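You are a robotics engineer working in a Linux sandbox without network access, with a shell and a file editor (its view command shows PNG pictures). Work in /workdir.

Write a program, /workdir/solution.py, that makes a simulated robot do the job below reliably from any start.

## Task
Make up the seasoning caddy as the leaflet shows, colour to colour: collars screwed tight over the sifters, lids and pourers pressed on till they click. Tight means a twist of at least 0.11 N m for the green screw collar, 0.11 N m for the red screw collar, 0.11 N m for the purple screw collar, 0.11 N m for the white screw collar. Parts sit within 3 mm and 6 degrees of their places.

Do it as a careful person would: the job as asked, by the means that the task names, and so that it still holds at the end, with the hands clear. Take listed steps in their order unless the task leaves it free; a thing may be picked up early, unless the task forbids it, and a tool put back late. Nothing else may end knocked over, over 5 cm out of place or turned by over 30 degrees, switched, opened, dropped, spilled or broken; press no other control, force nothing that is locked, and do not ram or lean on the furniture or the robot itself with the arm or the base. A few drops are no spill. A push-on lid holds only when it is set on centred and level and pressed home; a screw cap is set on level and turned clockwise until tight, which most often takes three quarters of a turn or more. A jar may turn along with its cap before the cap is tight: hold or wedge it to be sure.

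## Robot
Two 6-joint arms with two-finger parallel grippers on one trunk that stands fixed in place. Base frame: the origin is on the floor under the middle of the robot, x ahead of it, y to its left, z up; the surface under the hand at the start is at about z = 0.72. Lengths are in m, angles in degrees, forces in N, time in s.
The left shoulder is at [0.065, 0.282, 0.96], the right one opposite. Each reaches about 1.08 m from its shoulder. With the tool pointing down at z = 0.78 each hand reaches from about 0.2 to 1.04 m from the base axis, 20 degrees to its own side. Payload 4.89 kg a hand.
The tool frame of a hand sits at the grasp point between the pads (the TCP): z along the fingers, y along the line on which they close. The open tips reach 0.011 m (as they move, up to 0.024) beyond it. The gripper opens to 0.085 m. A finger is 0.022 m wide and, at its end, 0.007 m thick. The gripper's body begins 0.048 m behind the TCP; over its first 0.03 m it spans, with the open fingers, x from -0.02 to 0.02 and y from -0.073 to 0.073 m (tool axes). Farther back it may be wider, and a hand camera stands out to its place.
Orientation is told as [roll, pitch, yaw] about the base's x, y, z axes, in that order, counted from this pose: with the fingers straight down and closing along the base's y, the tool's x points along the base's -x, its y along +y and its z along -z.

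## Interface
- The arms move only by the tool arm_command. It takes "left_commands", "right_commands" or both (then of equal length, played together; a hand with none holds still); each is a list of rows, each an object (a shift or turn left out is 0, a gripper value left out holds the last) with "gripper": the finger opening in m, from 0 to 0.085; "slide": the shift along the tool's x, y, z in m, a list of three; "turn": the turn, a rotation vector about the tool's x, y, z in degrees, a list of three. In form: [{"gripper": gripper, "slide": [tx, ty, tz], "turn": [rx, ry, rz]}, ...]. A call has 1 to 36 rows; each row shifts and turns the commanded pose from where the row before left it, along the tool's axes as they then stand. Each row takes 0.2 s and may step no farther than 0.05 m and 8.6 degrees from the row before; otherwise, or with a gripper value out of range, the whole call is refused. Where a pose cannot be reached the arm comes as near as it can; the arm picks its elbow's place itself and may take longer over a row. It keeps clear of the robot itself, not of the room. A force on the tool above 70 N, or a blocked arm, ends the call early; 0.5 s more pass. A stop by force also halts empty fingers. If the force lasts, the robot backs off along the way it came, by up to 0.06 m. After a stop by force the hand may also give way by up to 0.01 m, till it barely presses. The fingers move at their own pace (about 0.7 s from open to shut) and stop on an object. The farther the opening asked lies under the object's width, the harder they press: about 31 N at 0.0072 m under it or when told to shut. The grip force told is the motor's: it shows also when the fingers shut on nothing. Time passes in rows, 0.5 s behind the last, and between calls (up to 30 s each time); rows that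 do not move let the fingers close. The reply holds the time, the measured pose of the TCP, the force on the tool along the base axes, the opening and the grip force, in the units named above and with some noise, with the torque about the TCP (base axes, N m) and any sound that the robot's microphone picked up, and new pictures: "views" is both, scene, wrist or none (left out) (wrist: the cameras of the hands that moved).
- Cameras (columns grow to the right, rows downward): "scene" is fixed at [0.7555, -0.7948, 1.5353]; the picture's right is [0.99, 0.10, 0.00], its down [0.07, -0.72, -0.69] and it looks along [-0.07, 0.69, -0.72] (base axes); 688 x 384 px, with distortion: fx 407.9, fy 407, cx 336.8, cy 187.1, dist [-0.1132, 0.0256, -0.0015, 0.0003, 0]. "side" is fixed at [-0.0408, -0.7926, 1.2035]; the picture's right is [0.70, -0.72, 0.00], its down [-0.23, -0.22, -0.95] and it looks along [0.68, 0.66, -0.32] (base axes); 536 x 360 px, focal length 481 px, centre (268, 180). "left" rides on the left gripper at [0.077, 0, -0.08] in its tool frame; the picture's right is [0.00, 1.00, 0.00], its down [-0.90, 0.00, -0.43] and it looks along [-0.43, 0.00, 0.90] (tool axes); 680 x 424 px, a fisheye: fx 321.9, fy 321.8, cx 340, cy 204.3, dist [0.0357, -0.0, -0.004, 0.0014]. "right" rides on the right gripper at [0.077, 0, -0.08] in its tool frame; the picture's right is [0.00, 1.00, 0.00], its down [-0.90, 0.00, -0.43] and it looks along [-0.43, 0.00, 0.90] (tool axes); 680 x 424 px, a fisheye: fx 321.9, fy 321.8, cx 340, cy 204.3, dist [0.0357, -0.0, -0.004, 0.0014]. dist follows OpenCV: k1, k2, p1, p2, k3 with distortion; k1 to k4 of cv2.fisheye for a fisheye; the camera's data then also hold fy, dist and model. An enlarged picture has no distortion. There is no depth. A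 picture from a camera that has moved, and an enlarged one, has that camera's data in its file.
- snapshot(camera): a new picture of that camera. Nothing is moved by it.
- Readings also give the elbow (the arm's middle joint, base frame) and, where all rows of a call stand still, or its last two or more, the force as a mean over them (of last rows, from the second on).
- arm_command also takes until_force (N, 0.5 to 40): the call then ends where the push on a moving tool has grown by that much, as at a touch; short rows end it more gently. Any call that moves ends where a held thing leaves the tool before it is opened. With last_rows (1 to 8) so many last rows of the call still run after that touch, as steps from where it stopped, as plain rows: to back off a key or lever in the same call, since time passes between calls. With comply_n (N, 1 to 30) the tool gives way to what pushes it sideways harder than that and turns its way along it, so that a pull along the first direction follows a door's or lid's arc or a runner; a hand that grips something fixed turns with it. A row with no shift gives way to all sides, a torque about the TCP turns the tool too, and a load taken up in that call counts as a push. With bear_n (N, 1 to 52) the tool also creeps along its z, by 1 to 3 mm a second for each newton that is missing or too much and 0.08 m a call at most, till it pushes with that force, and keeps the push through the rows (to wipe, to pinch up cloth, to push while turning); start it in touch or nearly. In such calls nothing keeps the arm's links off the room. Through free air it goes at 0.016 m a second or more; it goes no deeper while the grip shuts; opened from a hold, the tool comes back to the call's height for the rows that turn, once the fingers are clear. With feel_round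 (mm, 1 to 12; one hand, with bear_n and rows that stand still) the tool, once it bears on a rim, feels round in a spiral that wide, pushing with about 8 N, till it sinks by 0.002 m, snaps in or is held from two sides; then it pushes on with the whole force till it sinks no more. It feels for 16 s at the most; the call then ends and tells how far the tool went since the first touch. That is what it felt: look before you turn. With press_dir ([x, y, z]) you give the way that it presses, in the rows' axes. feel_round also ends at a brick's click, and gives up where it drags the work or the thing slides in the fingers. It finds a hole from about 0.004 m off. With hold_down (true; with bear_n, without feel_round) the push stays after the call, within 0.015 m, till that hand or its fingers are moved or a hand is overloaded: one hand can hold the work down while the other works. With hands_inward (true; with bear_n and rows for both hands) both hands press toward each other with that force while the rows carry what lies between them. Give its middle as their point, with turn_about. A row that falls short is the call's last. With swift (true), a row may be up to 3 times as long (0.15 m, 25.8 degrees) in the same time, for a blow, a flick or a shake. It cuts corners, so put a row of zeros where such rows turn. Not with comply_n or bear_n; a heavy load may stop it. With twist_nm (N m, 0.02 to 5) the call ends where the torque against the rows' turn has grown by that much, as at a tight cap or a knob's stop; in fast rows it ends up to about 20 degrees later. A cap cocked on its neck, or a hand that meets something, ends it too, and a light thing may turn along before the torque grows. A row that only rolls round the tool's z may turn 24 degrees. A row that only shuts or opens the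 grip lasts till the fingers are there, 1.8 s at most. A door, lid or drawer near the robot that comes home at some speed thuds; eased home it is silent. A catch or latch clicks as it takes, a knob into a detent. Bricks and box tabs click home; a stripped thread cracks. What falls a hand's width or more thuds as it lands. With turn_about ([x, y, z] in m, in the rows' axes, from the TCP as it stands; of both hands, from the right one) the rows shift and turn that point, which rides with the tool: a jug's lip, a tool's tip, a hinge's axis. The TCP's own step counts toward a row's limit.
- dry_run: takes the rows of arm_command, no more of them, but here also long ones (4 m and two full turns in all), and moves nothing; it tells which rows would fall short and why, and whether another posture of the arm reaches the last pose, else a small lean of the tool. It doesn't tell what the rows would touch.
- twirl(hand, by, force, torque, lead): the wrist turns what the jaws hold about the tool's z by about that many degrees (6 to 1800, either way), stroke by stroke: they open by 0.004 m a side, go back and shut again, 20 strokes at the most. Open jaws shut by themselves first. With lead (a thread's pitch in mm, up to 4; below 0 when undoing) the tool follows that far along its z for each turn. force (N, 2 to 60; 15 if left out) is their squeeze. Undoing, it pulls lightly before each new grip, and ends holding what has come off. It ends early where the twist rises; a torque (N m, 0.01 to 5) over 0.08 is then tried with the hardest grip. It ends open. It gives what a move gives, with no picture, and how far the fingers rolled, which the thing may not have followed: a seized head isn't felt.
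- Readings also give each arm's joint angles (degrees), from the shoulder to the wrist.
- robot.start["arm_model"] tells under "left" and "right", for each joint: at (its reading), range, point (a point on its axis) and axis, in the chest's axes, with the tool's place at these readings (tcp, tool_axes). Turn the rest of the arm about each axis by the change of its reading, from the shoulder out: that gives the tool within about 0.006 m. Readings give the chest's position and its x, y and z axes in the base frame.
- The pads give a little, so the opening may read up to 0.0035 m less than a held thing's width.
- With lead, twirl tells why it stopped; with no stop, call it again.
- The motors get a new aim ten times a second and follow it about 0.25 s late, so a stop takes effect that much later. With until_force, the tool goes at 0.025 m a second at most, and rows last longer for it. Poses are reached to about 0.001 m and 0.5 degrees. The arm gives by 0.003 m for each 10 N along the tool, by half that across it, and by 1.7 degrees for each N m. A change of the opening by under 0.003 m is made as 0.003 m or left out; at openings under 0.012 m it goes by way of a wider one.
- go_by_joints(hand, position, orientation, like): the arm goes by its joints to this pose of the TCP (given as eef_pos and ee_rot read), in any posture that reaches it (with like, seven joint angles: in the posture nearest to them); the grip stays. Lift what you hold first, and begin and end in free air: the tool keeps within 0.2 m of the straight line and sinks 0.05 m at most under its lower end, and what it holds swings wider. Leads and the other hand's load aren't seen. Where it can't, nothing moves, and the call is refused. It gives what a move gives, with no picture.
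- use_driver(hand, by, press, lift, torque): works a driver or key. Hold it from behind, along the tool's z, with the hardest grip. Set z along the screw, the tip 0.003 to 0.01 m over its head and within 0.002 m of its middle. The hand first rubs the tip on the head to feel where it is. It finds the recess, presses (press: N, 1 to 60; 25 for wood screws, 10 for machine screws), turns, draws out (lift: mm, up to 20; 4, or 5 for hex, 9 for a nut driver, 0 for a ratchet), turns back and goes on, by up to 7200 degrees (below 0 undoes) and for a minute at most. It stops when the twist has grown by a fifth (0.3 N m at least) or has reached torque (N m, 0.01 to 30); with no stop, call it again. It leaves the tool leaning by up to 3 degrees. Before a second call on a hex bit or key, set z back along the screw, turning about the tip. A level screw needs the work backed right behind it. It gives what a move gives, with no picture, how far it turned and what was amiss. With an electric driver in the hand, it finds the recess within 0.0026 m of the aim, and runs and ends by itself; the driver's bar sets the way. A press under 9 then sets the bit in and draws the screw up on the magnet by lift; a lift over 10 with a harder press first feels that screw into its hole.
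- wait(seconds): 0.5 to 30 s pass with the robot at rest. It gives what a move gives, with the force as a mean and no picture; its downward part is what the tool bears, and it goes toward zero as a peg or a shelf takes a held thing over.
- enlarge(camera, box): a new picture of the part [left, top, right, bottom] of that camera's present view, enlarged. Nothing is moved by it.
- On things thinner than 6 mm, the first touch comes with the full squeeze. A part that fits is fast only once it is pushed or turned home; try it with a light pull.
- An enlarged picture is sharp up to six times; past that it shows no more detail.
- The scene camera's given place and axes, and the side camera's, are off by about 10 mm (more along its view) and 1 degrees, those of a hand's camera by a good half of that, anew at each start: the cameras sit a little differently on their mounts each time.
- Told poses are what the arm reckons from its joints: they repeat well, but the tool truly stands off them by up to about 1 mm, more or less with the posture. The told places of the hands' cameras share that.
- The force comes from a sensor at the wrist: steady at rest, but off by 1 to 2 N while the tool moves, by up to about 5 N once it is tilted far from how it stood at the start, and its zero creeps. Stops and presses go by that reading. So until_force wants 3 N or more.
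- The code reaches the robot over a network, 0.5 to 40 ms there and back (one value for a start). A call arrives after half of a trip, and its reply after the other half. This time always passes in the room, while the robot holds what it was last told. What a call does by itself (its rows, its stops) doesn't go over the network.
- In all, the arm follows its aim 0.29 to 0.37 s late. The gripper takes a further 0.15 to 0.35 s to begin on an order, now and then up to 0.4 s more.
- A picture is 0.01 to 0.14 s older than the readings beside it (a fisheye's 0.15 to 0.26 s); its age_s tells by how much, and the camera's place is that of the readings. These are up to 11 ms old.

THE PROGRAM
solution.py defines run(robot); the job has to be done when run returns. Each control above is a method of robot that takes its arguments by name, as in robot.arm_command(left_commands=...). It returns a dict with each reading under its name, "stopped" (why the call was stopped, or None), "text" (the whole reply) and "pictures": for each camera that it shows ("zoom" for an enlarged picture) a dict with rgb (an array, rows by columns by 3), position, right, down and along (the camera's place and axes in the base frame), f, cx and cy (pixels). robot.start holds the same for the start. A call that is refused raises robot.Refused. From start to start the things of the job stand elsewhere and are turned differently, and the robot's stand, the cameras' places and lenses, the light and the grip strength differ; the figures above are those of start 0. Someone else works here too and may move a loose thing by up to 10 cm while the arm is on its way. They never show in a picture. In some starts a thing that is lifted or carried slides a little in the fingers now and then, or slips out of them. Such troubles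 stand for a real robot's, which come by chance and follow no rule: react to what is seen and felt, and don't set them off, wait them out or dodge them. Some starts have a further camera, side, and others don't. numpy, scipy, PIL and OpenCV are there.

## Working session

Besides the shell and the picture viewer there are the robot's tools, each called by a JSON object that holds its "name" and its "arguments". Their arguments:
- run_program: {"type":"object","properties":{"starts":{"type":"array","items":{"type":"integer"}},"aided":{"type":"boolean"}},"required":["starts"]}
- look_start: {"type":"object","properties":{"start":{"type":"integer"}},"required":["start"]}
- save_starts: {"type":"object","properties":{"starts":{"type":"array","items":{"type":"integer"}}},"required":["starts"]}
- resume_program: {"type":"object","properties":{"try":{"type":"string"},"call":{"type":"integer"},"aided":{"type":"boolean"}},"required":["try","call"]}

Start 0 reads:
time_s: 0.0
left_eef_pos: [0.7059, 0.3105, 1.0032]
left_ee_rot: [-0.1, 0.0, 0.0]
left_force: [0.0, 0.0, 0.0]
left_ft_torque: [0.0, 0.0, 0.0]
left_gripper_width: 0.0853
left_finger_force: 0.1
left_joint angles: [-2.2, 22.7, 0.0, 83.1, 105.8, 89.9, -2.2]
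left_elbow: [0.2241, 0.4188, 1.352]
right_eef_pos: [0.5928, -0.2153, 0.9873]
right_ee_rot: [0.0, 0.0, 0.0]
right_force: [0.0, 0.0, 0.0]
right_ft_torque: [0.0, 0.0, 0.0]
right_gripper_width: 0.0853
right_finger_force: 0.0
right_joint angles: [7.4, 12.4, 0.0, 99.5, 111.9, 90.0, 7.4]
right_elbow: [0.1491, -0.401, 1.3749]
chest position: [-0.0001, -0.0001, 0.9599]
chest axes: [[1.0, 0.0, 0.0], [0.0, 1.0, 0.0], [0.0, 0.0, 1.0]]
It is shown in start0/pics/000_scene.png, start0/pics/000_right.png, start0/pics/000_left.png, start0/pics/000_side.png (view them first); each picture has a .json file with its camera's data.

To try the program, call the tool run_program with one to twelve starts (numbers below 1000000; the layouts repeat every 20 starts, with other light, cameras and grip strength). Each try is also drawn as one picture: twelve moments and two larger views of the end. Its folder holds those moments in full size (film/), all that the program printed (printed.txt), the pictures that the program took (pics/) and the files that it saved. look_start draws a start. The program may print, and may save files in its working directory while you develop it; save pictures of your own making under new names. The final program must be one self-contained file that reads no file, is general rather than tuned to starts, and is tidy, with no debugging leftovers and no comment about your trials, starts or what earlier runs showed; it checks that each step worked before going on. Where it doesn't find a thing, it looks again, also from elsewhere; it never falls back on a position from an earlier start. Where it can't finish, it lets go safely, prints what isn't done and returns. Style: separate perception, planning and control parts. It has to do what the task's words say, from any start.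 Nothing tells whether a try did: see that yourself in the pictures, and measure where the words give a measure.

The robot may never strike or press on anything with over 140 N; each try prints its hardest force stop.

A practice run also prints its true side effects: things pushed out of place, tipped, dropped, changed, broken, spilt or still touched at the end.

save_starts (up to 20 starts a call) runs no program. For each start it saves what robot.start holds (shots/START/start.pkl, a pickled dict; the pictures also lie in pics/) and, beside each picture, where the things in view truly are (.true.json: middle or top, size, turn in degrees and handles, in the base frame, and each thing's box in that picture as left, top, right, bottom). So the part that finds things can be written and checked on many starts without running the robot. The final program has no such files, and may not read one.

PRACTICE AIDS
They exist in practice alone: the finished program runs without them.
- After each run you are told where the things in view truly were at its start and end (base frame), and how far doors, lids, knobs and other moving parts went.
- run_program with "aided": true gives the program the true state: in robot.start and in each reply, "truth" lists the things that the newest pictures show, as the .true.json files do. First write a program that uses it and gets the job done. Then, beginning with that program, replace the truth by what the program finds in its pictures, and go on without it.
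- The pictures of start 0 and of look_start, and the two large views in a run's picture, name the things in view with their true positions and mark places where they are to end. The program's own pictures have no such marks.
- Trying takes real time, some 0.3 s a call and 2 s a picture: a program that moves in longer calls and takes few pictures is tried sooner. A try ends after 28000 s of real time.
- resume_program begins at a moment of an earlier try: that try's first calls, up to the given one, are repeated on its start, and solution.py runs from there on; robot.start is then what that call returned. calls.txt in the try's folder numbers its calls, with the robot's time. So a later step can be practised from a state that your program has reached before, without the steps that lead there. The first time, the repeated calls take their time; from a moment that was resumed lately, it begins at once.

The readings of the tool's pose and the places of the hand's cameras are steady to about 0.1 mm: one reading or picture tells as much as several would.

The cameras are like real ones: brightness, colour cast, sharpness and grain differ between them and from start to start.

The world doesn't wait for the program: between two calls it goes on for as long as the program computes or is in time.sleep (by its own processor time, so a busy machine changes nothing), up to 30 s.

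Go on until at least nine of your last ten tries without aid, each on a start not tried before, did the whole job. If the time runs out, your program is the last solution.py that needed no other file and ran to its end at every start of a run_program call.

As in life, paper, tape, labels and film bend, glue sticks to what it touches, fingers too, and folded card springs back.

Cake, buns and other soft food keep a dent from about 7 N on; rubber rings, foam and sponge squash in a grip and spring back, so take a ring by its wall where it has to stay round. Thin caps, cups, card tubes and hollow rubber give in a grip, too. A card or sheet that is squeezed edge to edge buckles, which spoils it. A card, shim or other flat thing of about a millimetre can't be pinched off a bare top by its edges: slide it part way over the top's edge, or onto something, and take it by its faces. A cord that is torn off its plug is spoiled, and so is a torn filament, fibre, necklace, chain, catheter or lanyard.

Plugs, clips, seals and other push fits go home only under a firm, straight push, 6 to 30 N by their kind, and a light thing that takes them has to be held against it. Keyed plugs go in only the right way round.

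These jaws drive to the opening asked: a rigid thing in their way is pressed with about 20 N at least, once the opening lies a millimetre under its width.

```bash
cd /workdir; ls -laR . | head -60; nproc; free -g; python3 -V; cat start0/pics/*.json | head -200
```

```text
.:
total 16
drwxr-xr-x  4 agent agent 4096 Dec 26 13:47 .
drwxr-xr-x 22 root  root  4096 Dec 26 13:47 ..
drwxr-xr-x  2 agent agent 4096 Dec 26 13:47 pics
drwxr-xr-x  3 agent agent 4096 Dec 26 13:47 start0

./pics:
total 8
drwxr-xr-x 2 agent agent 4096 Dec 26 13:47 .
drwxr-xr-x 4 agent agent 4096 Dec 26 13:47 ..

./start0:
total 12
drwxr-xr-x 3 agent agent 4096 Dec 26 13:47 .
drwxr-xr-x 4 agent agent 4096 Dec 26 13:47 ..
drwxr-xr-x 2 agent agent 4096 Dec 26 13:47 pics

./start0/pics:
total 1432
drwxr-xr-x 2 agent agent   4096 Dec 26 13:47 .
drwxr-xr-x 3 agent agent   4096 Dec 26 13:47 ..
-rw-r--r-- 1 agent agent    270 Jan  1  1970 000_left.json
-rw-r--r-- 1 agent agent 380484 Jan  1  1970 000_left.png
-rw-r--r-- 1 agent agent    270 Jan  1  1970 000_right.json
-rw-r--r-- 1 agent agent 378388 Jan  1  1970 000_right.png
-rw-r--r-- 1 agent agent    275 Jan  1  1970 000_scene.json
-rw-r--r-- 1 agent agent 371335 Jan  1  1970 000_scene.png
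-rw-r--r-- 1 agent agent    198 Jan  1  1970 000_side.json
-rw-r--r-- 1 agent agent 306530 Jan  1  1970 000_side.png
2
               total        used        free      shared  buff/cache   available
Mem:               3           0           3           0           0           3
Swap:              0           0           0
Python 3.13.15
{"position": [0.6292, 0.3105, 1.0842], "right": [0.0013, 1.0, -0.0021], "down": [0.9026, -0.0002, 0.4306], "along": [0.4306, -0.0024, -0.9026], "f": 321.9, "cx": 340.0, "cy": 204.3, "fy": 321.8, "dist": [0.0357, -0.0, -0.004, 0.0014], "model": "fisheye", "age_s": 0.216}{"position": [0.5175, -0.2154, 1.068], "right": [0.0008, 1.0, -0.0005], "down": [0.9025, -0.0005, 0.4307], "along": [0.4307, -0.0008, -0.9025], "f": 321.9, "cx": 340.0, "cy": 204.3, "fy": 321.8, "dist": [0.0357, -0.0, -0.004, 0.0014], "model": "fisheye", "age_s": 0.232}{"position": [0.7555, -0.7948, 1.5353], "right": [0.9949, 0.1013, 0.0], "down": [0.0733, -0.7201, -0.69], "along": [-0.0699, 0.6865, -0.7238], "f": 407.9, "cx": 336.8, "cy": 187.1, "fy": 407.0, "dist": [-0.1132, 0.0256, -0.0015, 0.0003, 0], "model": "radial", "age_s": 0.113}{"position": [-0.0408, -0.7926, 1.2035], "right": [0.6981, -0.716, 0.0], "down": [-0.2298, -0.2241, -0.9471], "along": [0.6782, 0.6611, -0.321], "f": 481.0, "cx": 268.0, "cy": 180.0, "age_s": 0.138}
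```

View /workdir/start0/pics/000_scene.png

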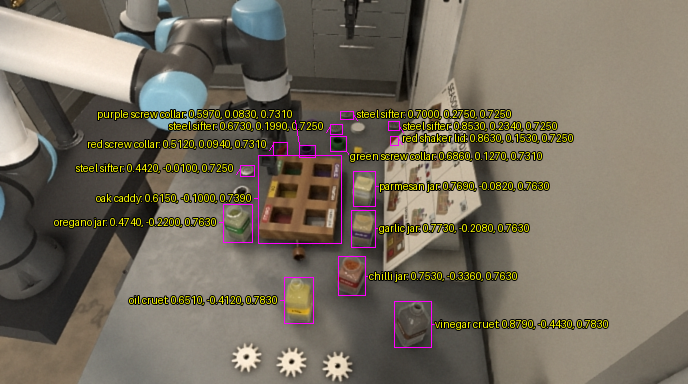

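View /workdir/start0/pics/000_right.png

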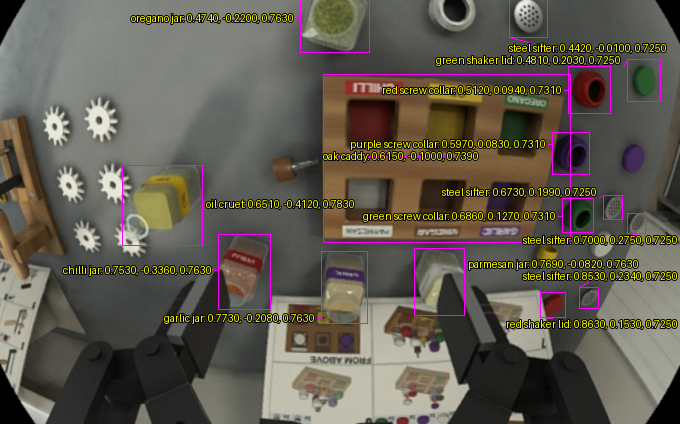

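View /workdir/start0/pics/000_left.png

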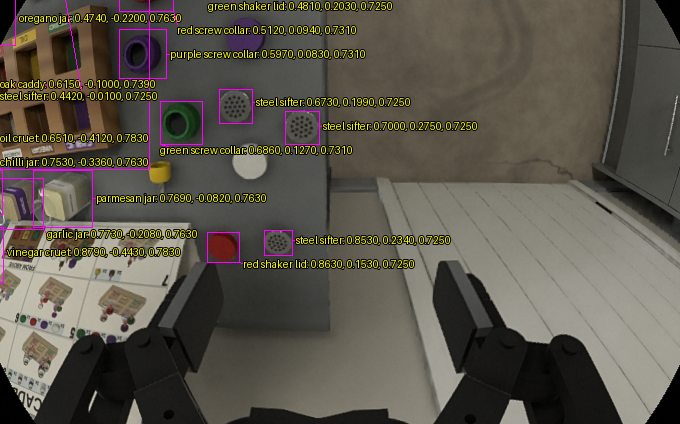

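View /workdir/start0/pics/000_side.png

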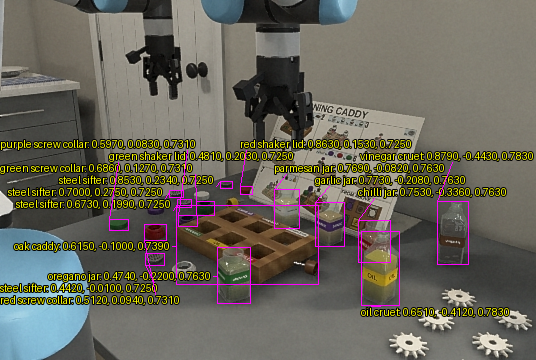

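{"name": "save_starts", "arguments": {"starts": [0,1,2,3,4,5,6,7,8,9,10,11,12,13,14,15,16,17,18,19]}}

```text
shots/0: start.pkl, pics/000_scene.true.json, pics/000_right.true.json, pics/000_left.true.json, pics/000_side.true.json
shots/1: start.pkl, pics/000_scene.true.json, pics/000_right.true.json, pics/000_left.true.json, pics/000_side.true.json
shots/2: start.pkl, pics/000_scene.true.json, pics/000_right.true.json, pics/000_left.true.json, pics/000_side.true.json
shots/3: start.pkl, pics/000_scene.true.json, pics/000_right.true.json, pics/000_left.true.json, pics/000_side.true.json
shots/4: start.pkl, pics/000_scene.true.json, pics/000_right.true.json, pics/000_left.true.json, pics/000_side.true.json
shots/5: start.pkl, pics/000_scene.true.json, pics/000_right.true.json, pics/000_left.true.json, pics/000_side.true.json
shots/6: start.pkl, pics/000_scene.true.json, pics/000_right.true.json, pics/000_left.true.json, pics/000_side.true.json
shots/7: start.pkl, pics/000_scene.true.json, pics/000_right.true.json, pics/000_left.true.json, pics/000_side.true.json
shots/8: start.pkl, pics/000_scene.true.json, pics/000_right.true.json, pics/000_left.true.json, pics/000_side.true.json
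shots/9: start.pkl, pics/000_scene.true.json, pics/000_right.true.json, pics/000_left.true.json, pics/000_side.true.json
shots/10: start.pkl, pics/000_scene.true.json, pics/000_right.true.json, pics/000_left.true.json, pics/000_side.true.json
shots/11: start.pkl, pics/000_scene.true.json, pics/000_right.true.json, pics/000_left.true.json, pics/000_side.true.json
shots/12: start.pkl, pics/000_scene.true.json, pics/000_right.true.json, pics/000_left.true.json, pics/000_side.true.json
shots/13: start.pkl, pics/000_scene.true.json, pics/000_right.true.json, pics/000_left.true.json, pics/000_side.true.json
shots/14: start.pkl, pics/000_scene.true.json, pics/000_right.true.json, pics/000_left.true.json, pics/000_side.true.json
shots/15: start.pkl, pics/000_scene.true.json, pics/000_right.true.json, pics/000_left.true.json, pics/000_side.true.json
shots/16: start.pkl, pics/000_scene.true.json, pics/000_right.true.json, pics/000_left.true.json, pics/000_side.true.json
shots/17: start.pkl, pics/000_scene.true.json, pics/000_right.true.json, pics/000_left.true.json, pics/000_side.true.json
shots/18: start.pkl, pics/000_scene.true.json, pics/000_right.true.json, pics/000_left.true.json, pics/000_side.true.json
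shots/19: start.pkl, pics/000_scene.true.json, pics/000_right.true.json, pics/000_left.true.json, pics/000_side.true.json
```

```bash
cd /workdir; ls shots/0 shots/0/pics; python3 -c "
import pickle,json
s=pickle.load(open('shots/0/start.pkl','rb'))
for k,v in s.items():
    if k=='pictures':
        for c,p in v.items(): print(c,{a:(b.shape if hasattr(b,'shape') else b) for a,b in p.items()})
    else: print(k,':',v)
"; for c in scene right left; do echo; cat shots/0/pics/000_$c.true.json; done; pip list 2>/dev/null
```

```text
shots/0:
pics
start.pkl

shots/0/pics:
000_left.json
000_left.png
000_left.true.json
000_right.json
000_right.png
000_right.true.json
000_scene.json
000_scene.png
000_scene.true.json
000_side.json
000_side.png
000_side.true.json
stopped : None
text : time_s: 0.0
left_eef_pos: [0.7059, 0.3105, 1.0032]
left_ee_rot: [-0.1, 0.0, 0.0]
left_force: [0.0, 0.0, 0.0]
left_ft_torque: [0.0, 0.0, 0.0]
left_gripper_width: 0.0853
left_finger_force: 0.1
left_joint angles: [-2.2, 22.7, 0.0, 83.1, 105.8, 89.9, -2.2]
left_elbow: [0.2241, 0.4188, 1.352]
right_eef_pos: [0.5928, -0.2153, 0.9873]
right_ee_rot: [0.0, 0.0, 0.0]
right_force: [0.0, 0.0, 0.0]
right_ft_torque: [0.0, 0.0, 0.0]
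right_gripper_width: 0.0853
right_finger_force: 0.0
right_joint angles: [7.4, 12.4, 0.0, 99.5, 111.9, 90.0, 7.4]
right_elbow: [0.1491, -0.401, 1.3749]
chest position: [-0.0001, -0.0001, 0.9599]
chest axes: [[1.0, 0.0, 0.0], [0.0, 1.0, 0.0], [0.0, 0.0, 1.0]]
time_s : 0.0
left_eef_pos : [0.7059, 0.3105, 1.0032]
left_ee_rot : [-0.1, 0.0, 0.0]
left_force : [0.0, 0.0, 0.0]
left_ft_torque : [0.0, 0.0, 0.0]
left_gripper_width : 0.0853
left_finger_force : 0.1
left_joint angles : [-2.2, 22.7, 0.0, 83.1, 105.8, 89.9, -2.2]
left_elbow : [0.2241, 0.4188, 1.352]
right_eef_pos : [0.5928, -0.2153, 0.9873]
right_ee_rot : [0.0, 0.0, 0.0]
right_force : [0.0, 0.0, 0.0]
right_ft_torque : [0.0, 0.0, 0.0]
right_gripper_width : 0.0853
right_finger_force : 0.0
right_joint angles : [7.4, 12.4, 0.0, 99.5, 111.9, 90.0, 7.4]
right_elbow : [0.1491, -0.401, 1.3749]
chest position : [-0.0001, -0.0001, 0.9599]
chest axes : [[1.0, 0.0, 0.0], [0.0, 1.0, 0.0], [0.0, 0.0, 1.0]]
scene {'position': (3,), 'right': (3,), 'down': (3,), 'along': (3,), 'f': 407.9, 'cx': 336.8, 'cy': 187.1, 'fy': 407.0, 'dist': (5,), 'model': 'radial', 'age_s': 0.113, 'rgb': (384, 688, 3)}
right {'position': (3,), 'right': (3,), 'down': (3,), 'along': (3,), 'f': 321.9, 'cx': 340.0, 'cy': 204.3, 'fy': 321.8, 'dist': (4,), 'model': 'fisheye', 'age_s': 0.232, 'rgb': (424, 680, 3)}
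left {'position': (3,), 'right': (3,), 'down': (3,), 'along': (3,), 'f': 321.9, 'cx': 340.0, 'cy': 204.3, 'fy': 321.8, 'dist': (4,), 'model': 'fisheye', 'age_s': 0.216, 'rgb': (424, 680, 3)}
side {'position': (3,), 'right': (3,), 'down': (3,), 'along': (3,), 'f': 481.0, 'cx': 268.0, 'cy': 180.0, 'age_s': 0.138, 'rgb': (360, 536, 3)}
arm_model : {'left': {'at': [-2.21, 22.73, 0.0, 83.08, 105.78, 89.92, -2.22], 'range': [[-170.0, 170.0], [-95.0, 112.0], [0.0, 0.0], [2.0, 164.0], [-66.0, 273.0], [-170.0, 170.0], [-175.0, 175.0]], 'point': [[0.06, 0.42, 0.0], [0.0653, 0.2821, 0.0], [0.0653, 0.2821, 0.0], [0.2243, 0.4193, 0.392], [0.6012, 0.4339, 0.2852], [0.6061, 0.307, 0.2852], [0.706, 0.3107, 0.1852]], 'axis': [[0.0, 0.0, -1.0], [-0.0386, 0.9993, 0.0], [0.0, 0.0, 0.0], [-0.0386, 0.9993, 0.0], [0.0386, -0.9993, 0.0], [0.9993, 0.0386, -0.0005], [0.0005, 0.0015, 1.0]], 'slides': [False, False, False, False, False, False, False], 'tcp': [0.7059, 0.3105, 0.0431], 'tool_axes': [[-1.0, 0.0002, 0.0005], [0.0002, 1.0, -0.0015], [-0.0005, -0.0015, -1.0]]}, 'right': {'at': [7.44, 12.36, 0.0, 99.49, 111.86, 89.99, 7.44], 'range': [[-170.0, 170.0], [-95.0, 112.0], [0.0, 0.0], [2.0, 164.0], [-66.0, 273.0], [-170.0, 170.0], [-175.0, 175.0]], 'point': [[0.06, -0.42, 0.0], [0.0421, -0.2832, 0.0], [0.0421, -0.2832, 0.0], [0.1493, -0.4013, 0.4152], [0.5101, -0.3542, 0.2693], [0.4936, -0.2282, 0.2693], [0.5928, -0.2153, 0.1693]], 'axis': [[0.0, 0.0, 1.0], [-0.1295, 0.9916, 0.0], [0.0, 0.0, 0.0], [-0.1295, 0.9916, 0.0], [0.1295, -0.9916, 0.0], [-0.9916, -0.1295, -0.0001], [0.0001, 0.0001, -1.0]], 'slides': [False, False, False, False, False, False, False], 'tcp': [0.5928, -0.2153, 0.0272], 'tool_axes': [[-1.0, 0.0001, -0.0001], [0.0001, 1.0, 0.0001], [0.0001, 0.0001, -1.0]]}}

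{"time_s": 0.0, "things": [{"name": "oak caddy", "centre": [0.615, -0.1, 0.739], "size": [0.262, 0.178, 0.038], "yaw": -90.0, "tilt": 0, "foot_top_z": [0.72, 0.758], "box": [258, 155, 341, 243]}, {"name": "oregano jar", "centre": [0.474, -0.22, 0.763], "size": [0.048, 0.048, 0.086], "yaw": 74.0, "tilt": 0, "foot_top_z": [0.72, 0.806], "box": [223, 204, 252, 242]}, {"name": "steel sifter", "centre": [0.673, 0.199, 0.725], "size": [0.038, 0.038, 0.011], "yaw": -31.0, "tilt": 0, "foot_top_z": [0.72, 0.731], "box": [330, 124, 342, 134]}, {"name": "chilli jar", "centre": [0.753, -0.336, 0.763], "size": [0.048, 0.048, 0.086], "yaw": -19.0, "tilt": 0, "foot_top_z": [0.72, 0.806], "box": [338, 256, 365, 295]}, {"name": "steel sifter", "centre": [0.442, -0.01, 0.725], "size": [0.038, 0.038, 0.011], "yaw": -55.0, "tilt": 0, "foot_top_z": [0.72, 0.731], "box": [240, 165, 254, 176]}, {"name": "garlic jar", "centre": [0.773, -0.208, 0.763], "size": [0.048, 0.048, 0.086], "yaw": -98.0, "tilt": 0, "foot_top_z": [0.72, 0.806], "box": [351, 210, 375, 247]}, {"name": "steel sifter", "centre": [0.853, 0.234, 0.725], "size": [0.038, 0.038, 0.011], "yaw": 13.0, "tilt": 0, "foot_top_z": [0.72, 0.731], "box": [388, 121, 399, 130]}, {"name": "parmesan jar", "centre": [0.769, -0.082, 0.763], "size": [0.048, 0.048, 0.086], "yaw": -13.0, "tilt": 0, "foot_top_z": [0.72, 0.806], "box": [353, 171, 375, 206]}, {"name": "steel sifter", "centre": [0.7, 0.275, 0.725], "size": [0.038, 0.038, 0.011], "yaw": -127.0, "tilt": 0, "foot_top_z": [0.72, 0.731], "box": [340, 111, 353, 119]}, {"name": "oil cruet", "centre": [0.651, -0.412, 0.783], "size": [0.048, 0.048, 0.126], "yaw": 179.0, "tilt": 0, "foot_top_z": [0.72, 0.846], "box": [284, 277, 313, 323]}, {"name": "vinegar cruet", "centre": [0.879, -0.443, 0.783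], "size": [0.048, 0.048, 0.126], "yaw": -153.0, "tilt": 0, "foot_top_z": [0.72, 0.846], "box": [394, 301, 431, 347]}, {"name": "green screw collar", "centre": [0.686, 0.127, 0.731], "size": [0.047, 0.047, 0.022], "yaw": 156.0, "tilt": 0, "foot_top_z": [0.72, 0.742], "box": [330, 136, 346, 151]}, {"name": "green shaker lid", "centre": [0.481, 0.203, 0.725], "size": [0.043, 0.043, 0.011], "yaw": -156.0, "tilt": 0, "foot_top_z": [0.72, 0.731]}, {"name": "red screw collar", "centre": [0.512, 0.094, 0.731], "size": [0.047, 0.047, 0.022], "yaw": 78.0, "tilt": 0, "foot_top_z": [0.72, 0.742], "box": [273, 142, 287, 155]}, {"name": "red shaker lid", "centre": [0.863, 0.153, 0.725], "size": [0.043, 0.043, 0.011], "yaw": 10.0, "tilt": 0, "foot_top_z": [0.72, 0.731], "box": [390, 136, 398, 145]}, {"name": "purple screw collar", "centre": [0.597, 0.083, 0.731], "size": [0.047, 0.047, 0.022], "yaw": 55.0, "tilt": 0, "foot_top_z": [0.72, 0.742], "box": [299, 145, 315, 157]}]}
{"time_s": 0.0, "things": [{"name": "oak caddy", "centre": [0.615, -0.1, 0.739], "size": [0.262, 0.178, 0.038], "yaw": -90.0, "tilt": 0, "foot_top_z": [0.72, 0.758], "box": [323, 74, 570, 242]}, {"name": "oregano jar", "centre": [0.474, -0.22, 0.763], "size": [0.048, 0.048, 0.086], "yaw": 74.0, "tilt": 0, "foot_top_z": [0.72, 0.806], "box": [300, -13, 369, 52]}, {"name": "steel sifter", "centre": [0.673, 0.199, 0.725], "size": [0.038, 0.038, 0.011], "yaw": -31.0, "tilt": 0, "foot_top_z": [0.72, 0.731], "box": [603, 195, 622, 219]}, {"name": "chilli jar", "centre": [0.753, -0.336, 0.763], "size": [0.048, 0.048, 0.086], "yaw": -19.0, "tilt": 0, "foot_top_z": [0.72, 0.806], "box": [218, 234, 270, 309]}, {"name": "steel sifter", "centre": [0.442, -0.01, 0.725], "size": [0.038, 0.038, 0.011], "yaw": -55.0, "tilt": 0,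 "foot_top_z": [0.72, 0.731], "box": [509, -4, 547, 37]}, {"name": "garlic jar", "centre": [0.773, -0.208, 0.763], "size": [0.048, 0.048, 0.086], "yaw": -98.0, "tilt": 0, "foot_top_z": [0.72, 0.806], "box": [321, 251, 367, 323]}, {"name": "steel sifter", "centre": [0.853, 0.234, 0.725], "size": [0.038, 0.038, 0.011], "yaw": 13.0, "tilt": 0, "foot_top_z": [0.72, 0.731], "box": [579, 287, 598, 308]}, {"name": "parmesan jar", "centre": [0.769, -0.082, 0.763], "size": [0.048, 0.048, 0.086], "yaw": -13.0, "tilt": 0, "foot_top_z": [0.72, 0.806], "box": [414, 248, 464, 315]}, {"name": "steel sifter", "centre": [0.7, 0.275, 0.725], "size": [0.038, 0.038, 0.011], "yaw": -127.0, "tilt": 0, "foot_top_z": [0.72, 0.731], "box": [627, 213, 645, 233]}, {"name": "oil cruet", "centre": [0.651, -0.412, 0.783], "size": [0.048, 0.048, 0.126], "yaw": 179.0, "tilt": 0, "foot_top_z": [0.72, 0.846], "box": [122, 165, 202, 245]}, {"name": "vinegar cruet", "centre": [0.879, -0.443, 0.783], "size": [0.048, 0.048, 0.126], "yaw": -153.0, "tilt": 0, "foot_top_z": [0.72, 0.846]}, {"name": "green screw collar", "centre": [0.686, 0.127, 0.731], "size": [0.047, 0.047, 0.022], "yaw": 156.0, "tilt": 0, "foot_top_z": [0.72, 0.742], "box": [562, 198, 593, 232]}, {"name": "green shaker lid", "centre": [0.481, 0.203, 0.725], "size": [0.043, 0.043, 0.011], "yaw": -156.0, "tilt": 0, "foot_top_z": [0.72, 0.731], "box": [627, 59, 660, 101]}, {"name": "red screw collar", "centre": [0.512, 0.094, 0.731], "size": [0.047, 0.047, 0.022], "yaw": 78.0, "tilt": 0, "foot_top_z": [0.72, 0.742], "box": [568, 66, 610, 113]}, {"name": "red shaker lid", "centre": [0.863, 0.153, 0.725], "size": [0.043, 0.043, 0.011], "yaw": 10.0, "tilt": 0, "foot_top_z": [0.72, 0.731], "box": [540, 292, 565, 317]}, {"name": "purple screw collar",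 "centre": [0.597, 0.083, 0.731], "size": [0.047, 0.047, 0.022], "yaw": 55.0, "tilt": 0, "foot_top_z": [0.72, 0.742], "box": [552, 132, 589, 174]}]}
{"time_s": 0.0, "things": [{"name": "oak caddy", "centre": [0.615, -0.1, 0.739], "size": [0.262, 0.178, 0.038], "yaw": -90.0, "tilt": 0, "foot_top_z": [0.72, 0.758], "box": [-39, -12, 149, 169]}, {"name": "oregano jar", "centre": [0.474, -0.22, 0.763], "size": [0.048, 0.048, 0.086], "yaw": 74.0, "tilt": 0, "foot_top_z": [0.72, 0.806], "box": [-18, -8, 15, 45]}, {"name": "steel sifter", "centre": [0.673, 0.199, 0.725], "size": [0.038, 0.038, 0.011], "yaw": -31.0, "tilt": 0, "foot_top_z": [0.72, 0.731], "box": [219, 89, 252, 123]}, {"name": "chilli jar", "centre": [0.753, -0.336, 0.763], "size": [0.048, 0.048, 0.086], "yaw": -19.0, "tilt": 0, "foot_top_z": [0.72, 0.806], "box": [-40, 170, 2, 215]}, {"name": "steel sifter", "centre": [0.442, -0.01, 0.725], "size": [0.038, 0.038, 0.011], "yaw": -55.0, "tilt": 0, "foot_top_z": [0.72, 0.731], "box": [61, -68, 102, -24]}, {"name": "garlic jar", "centre": [0.773, -0.208, 0.763], "size": [0.048, 0.048, 0.086], "yaw": -98.0, "tilt": 0, "foot_top_z": [0.72, 0.806], "box": [-9, 178, 43, 229]}, {"name": "steel sifter", "centre": [0.853, 0.234, 0.725], "size": [0.038, 0.038, 0.011], "yaw": 13.0, "tilt": 0, "foot_top_z": [0.72, 0.731], "box": [264, 230, 292, 255]}, {"name": "parmesan jar", "centre": [0.769, -0.082, 0.763], "size": [0.048, 0.048, 0.086], "yaw": -13.0, "tilt": 0, "foot_top_z": [0.72, 0.806], "box": [33, 170, 92, 227]}, {"name": "steel sifter", "centre": [0.7, 0.275, 0.725], "size": [0.038, 0.038, 0.011], "yaw": -127.0, "tilt": 0, "foot_top_z": [0.72, 0.731], "box": [285, 111, 319, 144]}, {"name": "oil cruet", "centre": [0.651, -0.412, 0.783], "size": [0.048, 0.048, 0.126], "yaw":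 179.0, "tilt": 0, "foot_top_z": [0.72, 0.846], "box": [-38, 127, -28, 152]}, {"name": "vinegar cruet", "centre": [0.879, -0.443, 0.783], "size": [0.048, 0.048, 0.126], "yaw": -153.0, "tilt": 0, "foot_top_z": [0.72, 0.846], "box": [-40, 227, 3, 283]}, {"name": "green screw collar", "centre": [0.686, 0.127, 0.731], "size": [0.047, 0.047, 0.022], "yaw": 156.0, "tilt": 0, "foot_top_z": [0.72, 0.742], "box": [160, 101, 202, 144]}, {"name": "green shaker lid", "centre": [0.481, 0.203, 0.725], "size": [0.043, 0.043, 0.011], "yaw": -156.0, "tilt": 0, "foot_top_z": [0.72, 0.731], "box": [208, -80, 256, -36]}, {"name": "red screw collar", "centre": [0.512, 0.094, 0.731], "size": [0.047, 0.047, 0.022], "yaw": 78.0, "tilt": 0, "foot_top_z": [0.72, 0.742], "box": [119, -44, 173, 11]}, {"name": "red shaker lid", "centre": [0.863, 0.153, 0.725], "size": [0.043, 0.043, 0.011], "yaw": 10.0, "tilt": 0, "foot_top_z": [0.72, 0.731], "box": [207, 232, 239, 262]}, {"name": "purple screw collar", "centre": [0.597, 0.083, 0.731], "size": [0.047, 0.047, 0.022], "yaw": 55.0, "tilt": 0, "foot_top_z": [0.72, 0.742], "box": [119, 29, 166, 78]}]}
```

```bash
cd /workdir; mkdir -p v; python3 -c "
import pickle,json,numpy as np,cv2
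S=[pickle.load(open(f'shots/{i}/start.pkl','rb')) for i in range(20)]
for cam in ['scene','right','left']:
  for k in range(0,20,6):
    ims=[cv2.putText(S[i]['pictures'][cam]['rgb'].copy(),str(i),(10,30),0,1,(255,255,0),2) for i in range(k,min(k+6,20))]
    while len(ims)<6: ims.append(ims[0]*0)
    cv2.imwrite(f'v/{cam}_{k}.png',np.vstack([np.hstack(ims[j:j+2]) for j in (0,2,4)])[:,:,::-1])
for i,s in enumerate(S):
    print(i,s['left_eef_pos'],s['left_ee_rot'],s['right_eef_pos'],s['right_ee_rot'],s['chest position'],list(s['pictures']),s['pictures']['scene']['position'],s['pictures']['scene']['f'],s['pictures']['right']['f'],s['pictures']['right']['rgb'].shape)
"; python3 -c "import cv2,scipy,numpy,PIL;print(cv2.__version__,scipy.__version__,numpy.__version__)"; python3 -c "import matplotlib" ; python3 -c "import torch"; python3 -c "import sklearn"; which gcc
```

```text
0 [0.7059, 0.3105, 1.0032] [-0.1, 0.0, 0.0] [0.5928, -0.2153, 0.9873] [0.0, 0.0, 0.0] [-0.0001, -0.0001, 0.9599] ['scene', 'right', 'left', 'side'] [ 0.7555 -0.7948  1.5353] 407.9 321.9 (424, 680, 3)
1 [0.6239, 0.2189, 1.0403] [0.0, 0.0, 0.0] [0.5162, -0.219, 1.0383] [0.0, 0.0, 0.0] [0.0002, -0.0, 0.9599] ['scene', 'right', 'left', 'side'] [ 0.2309 -0.727   1.409 ] 485.7 321.9 (424, 680, 3)
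2 [0.6078, 0.1889, 1.0517] [0.0, 0.0, 0.0] [0.6623, -0.3996, 1.0309] [-0.1, 0.1, 0.0] [-0.0, 0.0, 0.96] ['scene', 'right', 'left', 'side'] [ 0.1136 -0.6979  1.3989] 420.1 321.9 (424, 680, 3)
3 [0.6315, 0.1967, 1.0283] [0.0, 0.0, 0.0] [0.6333, -0.1974, 1.0078] [0.1, 0.0, -0.1] [0.0001, 0.0, 0.9601] ['scene', 'right', 'left', 'side'] [ 0.1655 -0.7664  1.4923] 485.7 321.9 (424, 680, 3)
4 [0.5292, 0.1847, 1.016] [0.0, 0.0, 0.0] [0.6716, -0.3907, 1.0789] [0.0, 0.0, 0.0] [-0.0, 0.0001, 0.9601] ['scene', 'right', 'left', 'side'] [0.6881 1.0685 2.0867] 485.7 321.9 (424, 680, 3)
5 [0.5832, 0.3975, 1.0791] [0.0, 0.0, 0.0] [0.5508, -0.1052, 1.0364] [0.0, 0.0, 0.0] [0.0001, -0.0, 0.96] ['scene', 'right', 'left', 'side'] [ 0.4074 -0.6878  1.3755] 444.0 321.9 (424, 680, 3)
6 [0.6239, 0.4292, 1.0367] [0.0, 0.0, 0.1] [0.5521, -0.098, 0.9972] [0.1, -0.1, 0.0] [0.0, 0.0001, 0.96] ['scene', 'right', 'left', 'side'] [0.295  0.4386 1.6493] 431.5 321.9 (424, 680, 3)
7 [0.6221, 0.139, 0.974] [0.0, -0.1, 0.0] [0.6372, -0.3981, 1.0694] [0.0, 0.0, 0.0] [-0.0001, 0.0002, 0.96] ['scene', 'right', 'left', 'side'] [ 0.1728 -0.7734  1.5328] 485.7 321.9 (424, 680, 3)
8 [0.5378, 0.3906, 1.0094] [0.0, 0.0, 0.1] [0.6177, -0.1508, 1.0713] [0.0, 0.0, 0.0] [-0.0, 0.0001, 0.9599] ['scene', 'right', 'left', 'side'] [ 0.2385 -0.603   1.4731] 485.7 321.9 (424, 680, 3)
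9 [0.6269, 0.4728, 1.0265] [-0.1, 0.0, 0.1] [0.5476, -0.1204, 1.0748] [0.0, 0.0, 0.0] [-0.0001, -0.0001, 0.9601] ['scene', 'right', 'left', 'side'] [0.7577 0.5216 1.6281] 403.0 321.9 (424, 680, 3)
10 [0.6425, 0.4254, 1.0539] [0.0, 0.0, 0.0] [0.5352, -0.1665, 1.0759] [0.0, 0.0, 0.0] [-0.0, -0.0002, 0.9598] ['scene', 'right', 'left', 'side'] [0.7355 0.4712 1.649 ] 418.8 321.9 (424, 680, 3)
11 [0.6447, 0.3633, 1.0506] [-0.1, -0.2, -0.1] [0.5784, -0.1477, 1.0597] [0.0, 0.0, 0.0] [-0.0002, 0.0, 0.96] ['scene', 'right', 'left', 'side'] [0.2614 0.4862 1.621 ] 485.7 321.9 (424, 680, 3)
12 [0.6082, 0.2878, 1.0282] [0.0, 0.0, 0.0] [0.5309, -0.1806, 0.998] [0.0, 0.0, 0.0] [-0.0, -0.0001, 0.96] ['scene', 'right', 'left', 'side'] [ 0.3115 -0.7972  1.4314] 452.1 321.9 (424, 680, 3)
13 [0.6751, 0.2342, 1.0082] [0.0, 0.0, 0.1] [0.6942, -0.3135, 0.9861] [-0.1, 0.0, 0.1] [0.0, 0.0001, 0.96] ['scene', 'right', 'left', 'side'] [-0.115  -0.9588  1.6186] 485.7 321.9 (424, 680, 3)
14 [0.6919, 0.3813, 0.9973] [0.0, 0.0, 0.0] [0.5907, -0.2815, 1.0741] [0.0, 0.0, 0.0] [0.0001, -0.0, 0.96] ['scene', 'right', 'left', 'side'] [ 0.7864 -1.3179  2.0323] 485.7 321.9 (424, 680, 3)
15 [0.5524, 0.0913, 1.0539] [0.0, 0.0, 0.1] [0.6279, -0.3625, 1.0396] [-0.1, 0.0, 0.0] [-0.0, 0.0, 0.9601] ['scene', 'right', 'left', 'side'] [ 0.1869 -0.8448  1.5077] 485.7 321.9 (424, 680, 3)
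16 [0.6281, 0.2399, 1.0225] [0.0, 0.0, -0.1] [0.6051, -0.2122, 1.0318] [0.0, 0.0, 0.0] [0.0001, 0.0001, 0.96] ['scene', 'right', 'left', 'side'] [ 0.1922 -0.7784  1.3852] 435.3 321.9 (424, 680, 3)
17 [0.6065, 0.2709, 1.0127] [0.0, 0.1, 0.0] [0.6556, -0.2827, 1.0073] [0.0, -0.1, 0.0] [-0.0001, 0.0001, 0.9599] ['scene', 'right', 'left', 'side'] [ 0.0273 -0.7385  1.522 ] 475.8 321.9 (424, 680, 3)
18 [0.5526, 0.2535, 0.9762] [0.0, 0.0, 0.0] [0.5171, -0.214, 1.0267] [0.0, 0.1, 0.1] [-0.0001, 0.0001, 0.9602] ['scene', 'right', 'left', 'side'] [-0.0604 -0.9954  1.588 ] 485.7 321.9 (424, 680, 3)
19 [0.6598, 0.268, 1.0659] [0.0, -0.1, 0.0] [0.6345, -0.2632, 1.0705] [0.0, 0.0, 0.0] [-0.0001, -0.0, 0.96] ['scene', 'right', 'left', 'side'] [-0.0923 -1.0185  1.5322] 485.7 321.9 (424, 680, 3)
4.12.0 1.16.1 2.3.5Traceback (most recent call last):
  File "<string>", line 1, in <module>
    import matplotlib
ModuleNotFoundError: No module named 'matplotlib'
Traceback (most recent call last):
  File "<string>", line 1, in <module>
    import torch
ModuleNotFoundError: No module named 'torch'
Traceback (most recent call last):
  File "<string>", line 1, in <module>
    import sklearn
ModuleNotFoundError: No module named 'sklearn'
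which: no gcc in (/usr/local/sbin:/usr/local/bin:/usr/sbin:/usr/bin:/sbin:/bin)
```

View /workdir/v/scene_0.png

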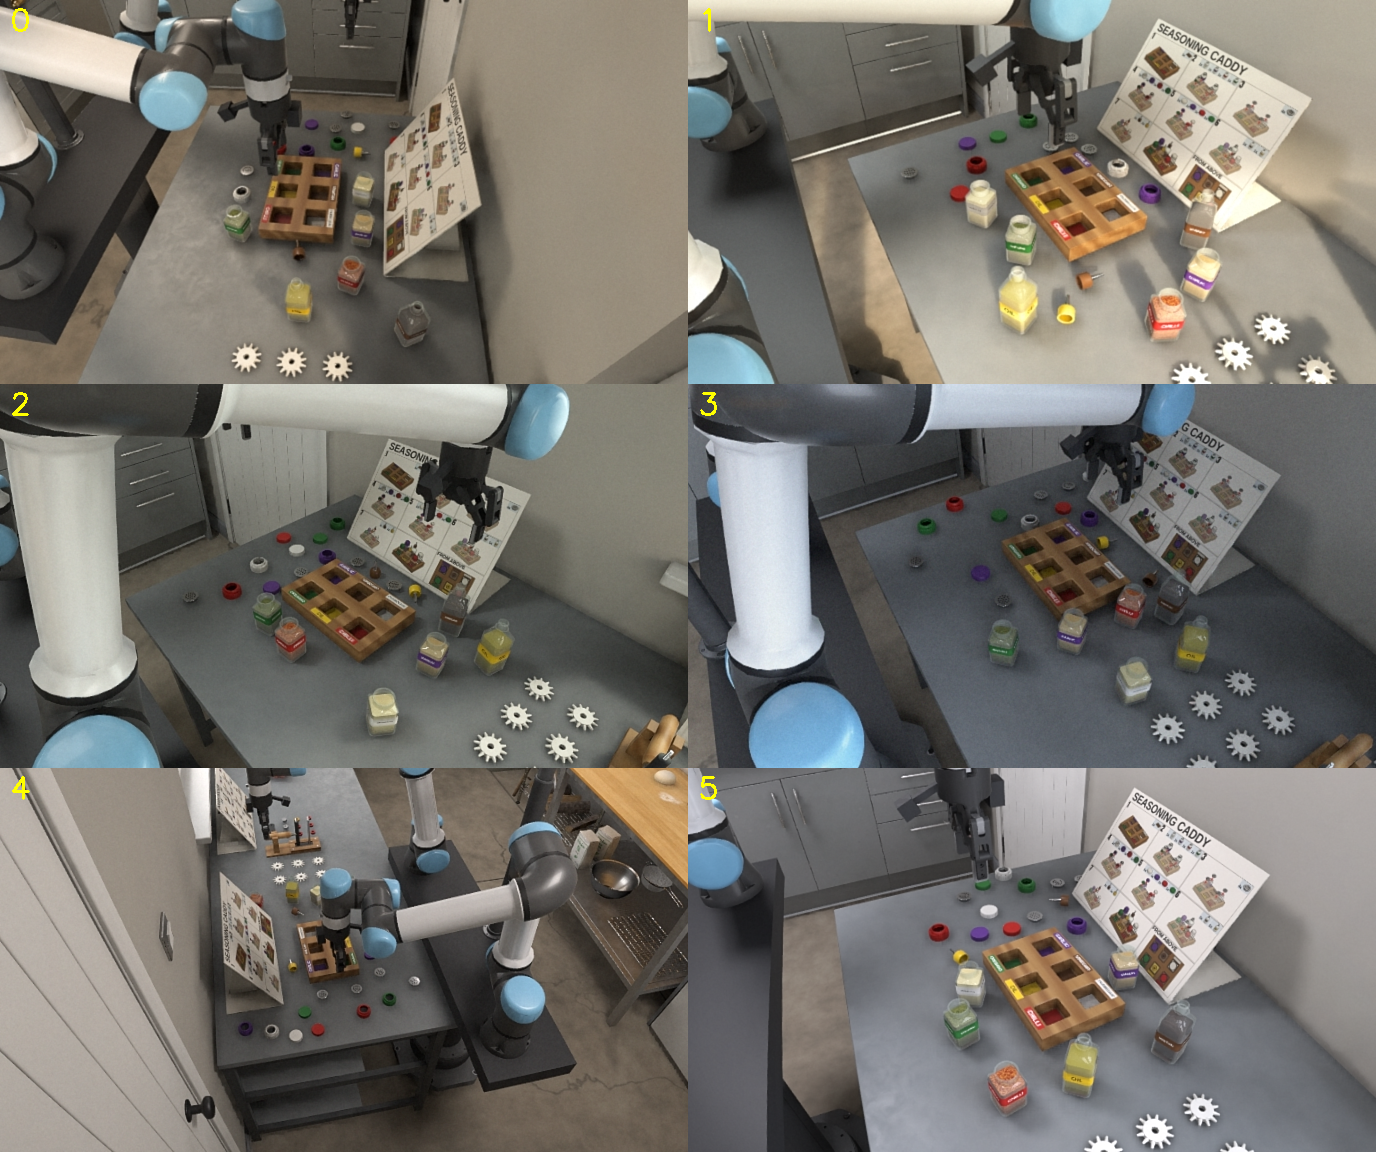

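View /workdir/v/scene_6.png

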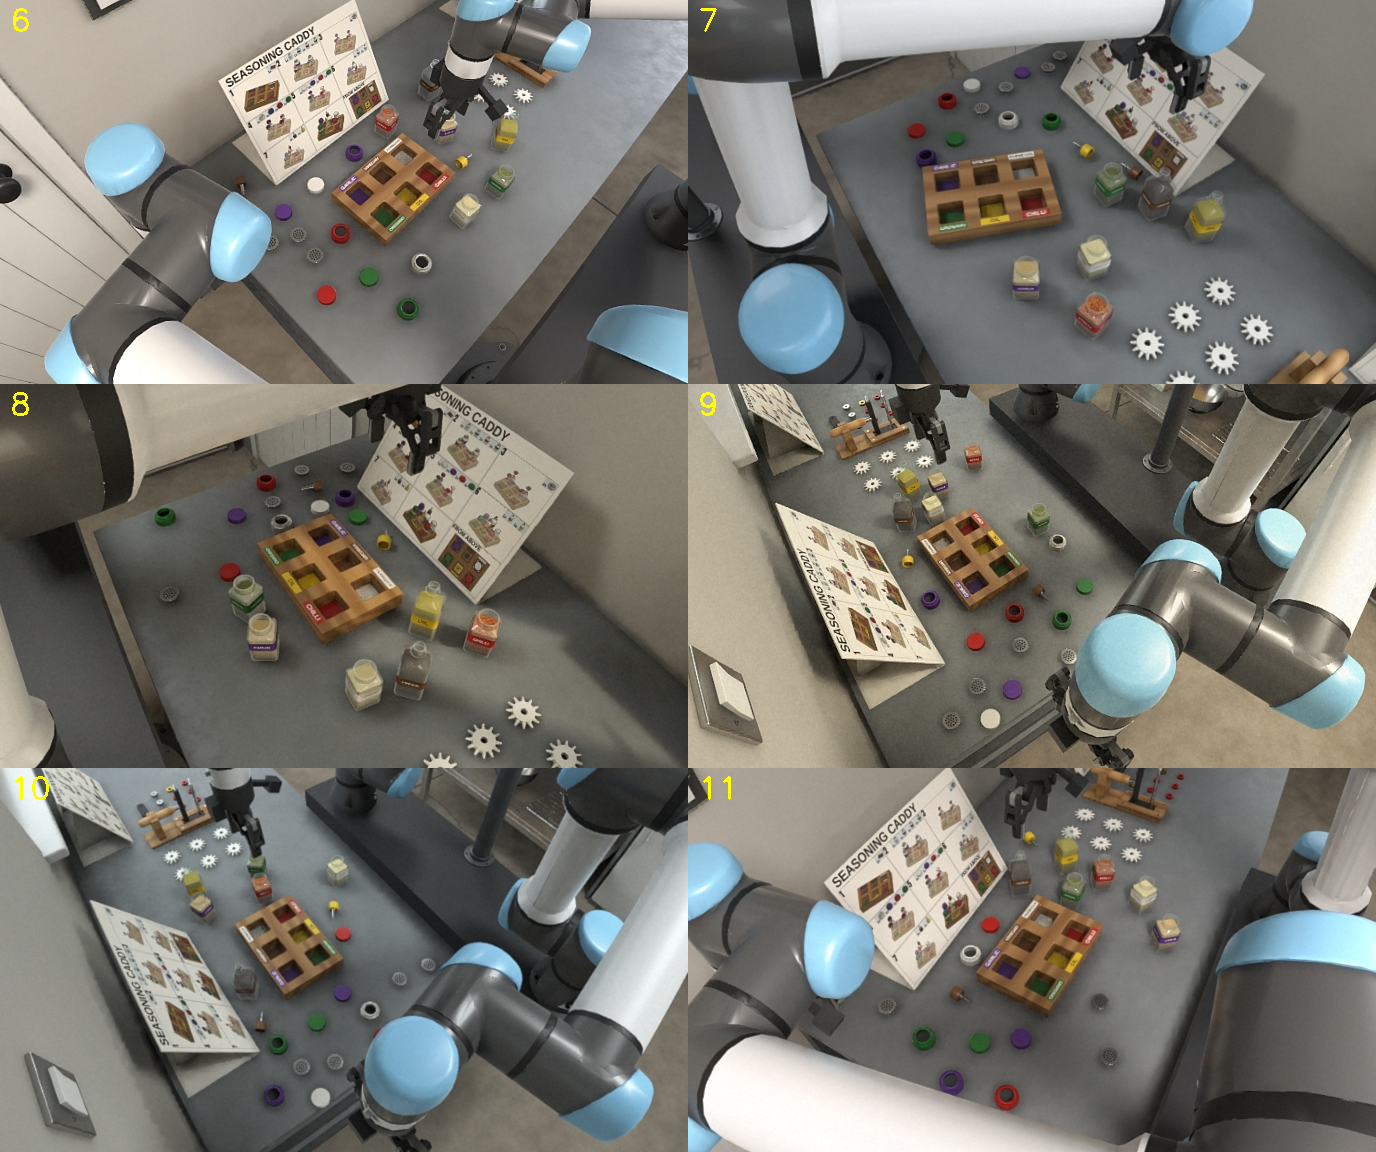

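View /workdir/v/right_0.png

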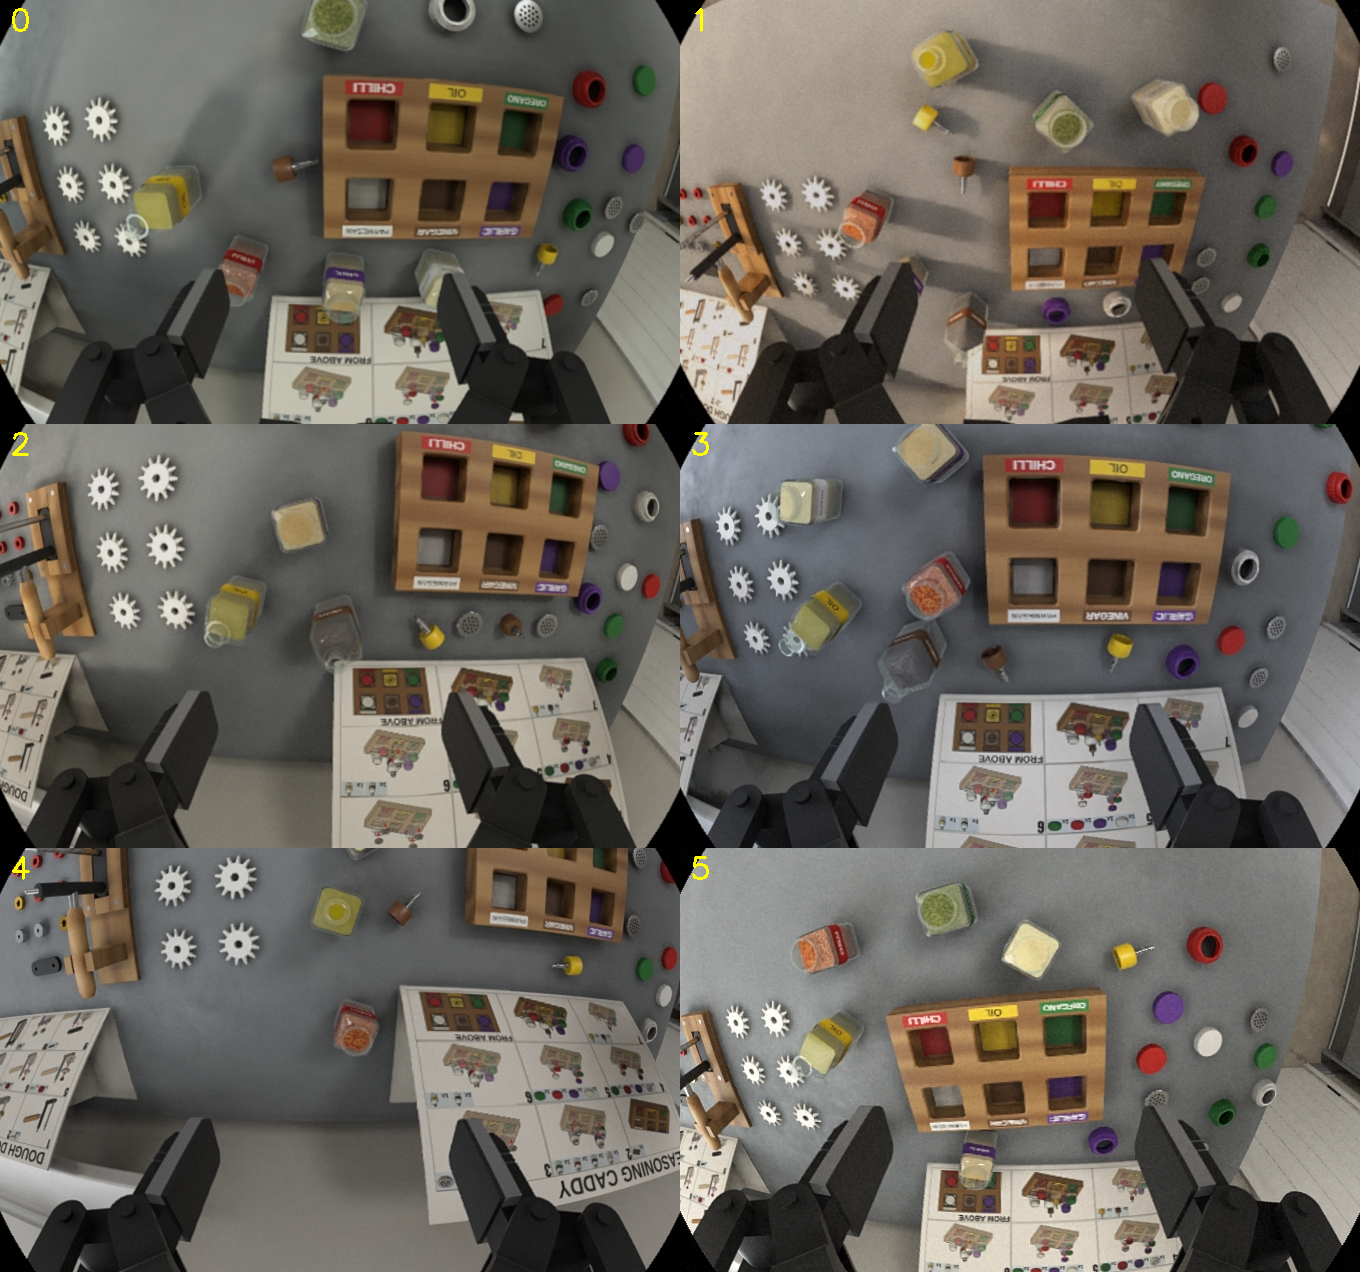

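```bash
cd /workdir; cat > solution.py <<'E'
import numpy as np
from scipy.spatial.transform import Rotation as Rot
def run(robot):
    import pickle
    s=robot.start
    print([k for k in dir(robot) if not k.startswith('_')])
    print(len(s.get('truth',[])), s.get('truth'))
    r=robot.enlarge(camera='scene',box=[400,10,630,230])
    print(r['text'])
    r=robot.go_by_joints(hand='right',position=[0.66,-0.12,0.96],orientation=[0,-35,0])
    print(r['text'])
    r=robot.snapshot(camera='right')
    print(r.keys()); print(r.get('truth'))
    r=robot.enlarge(camera='right',box=[170,0,510,212])
    r=robot.enlarge(camera='right',box=[170,100,510,312])
    print(r['pictures']['zoom']['rgb'].shape, {k:v for k,v in r['pictures']['zoom'].items() if k!='rgb'})
E
```

```text
(no output)
```

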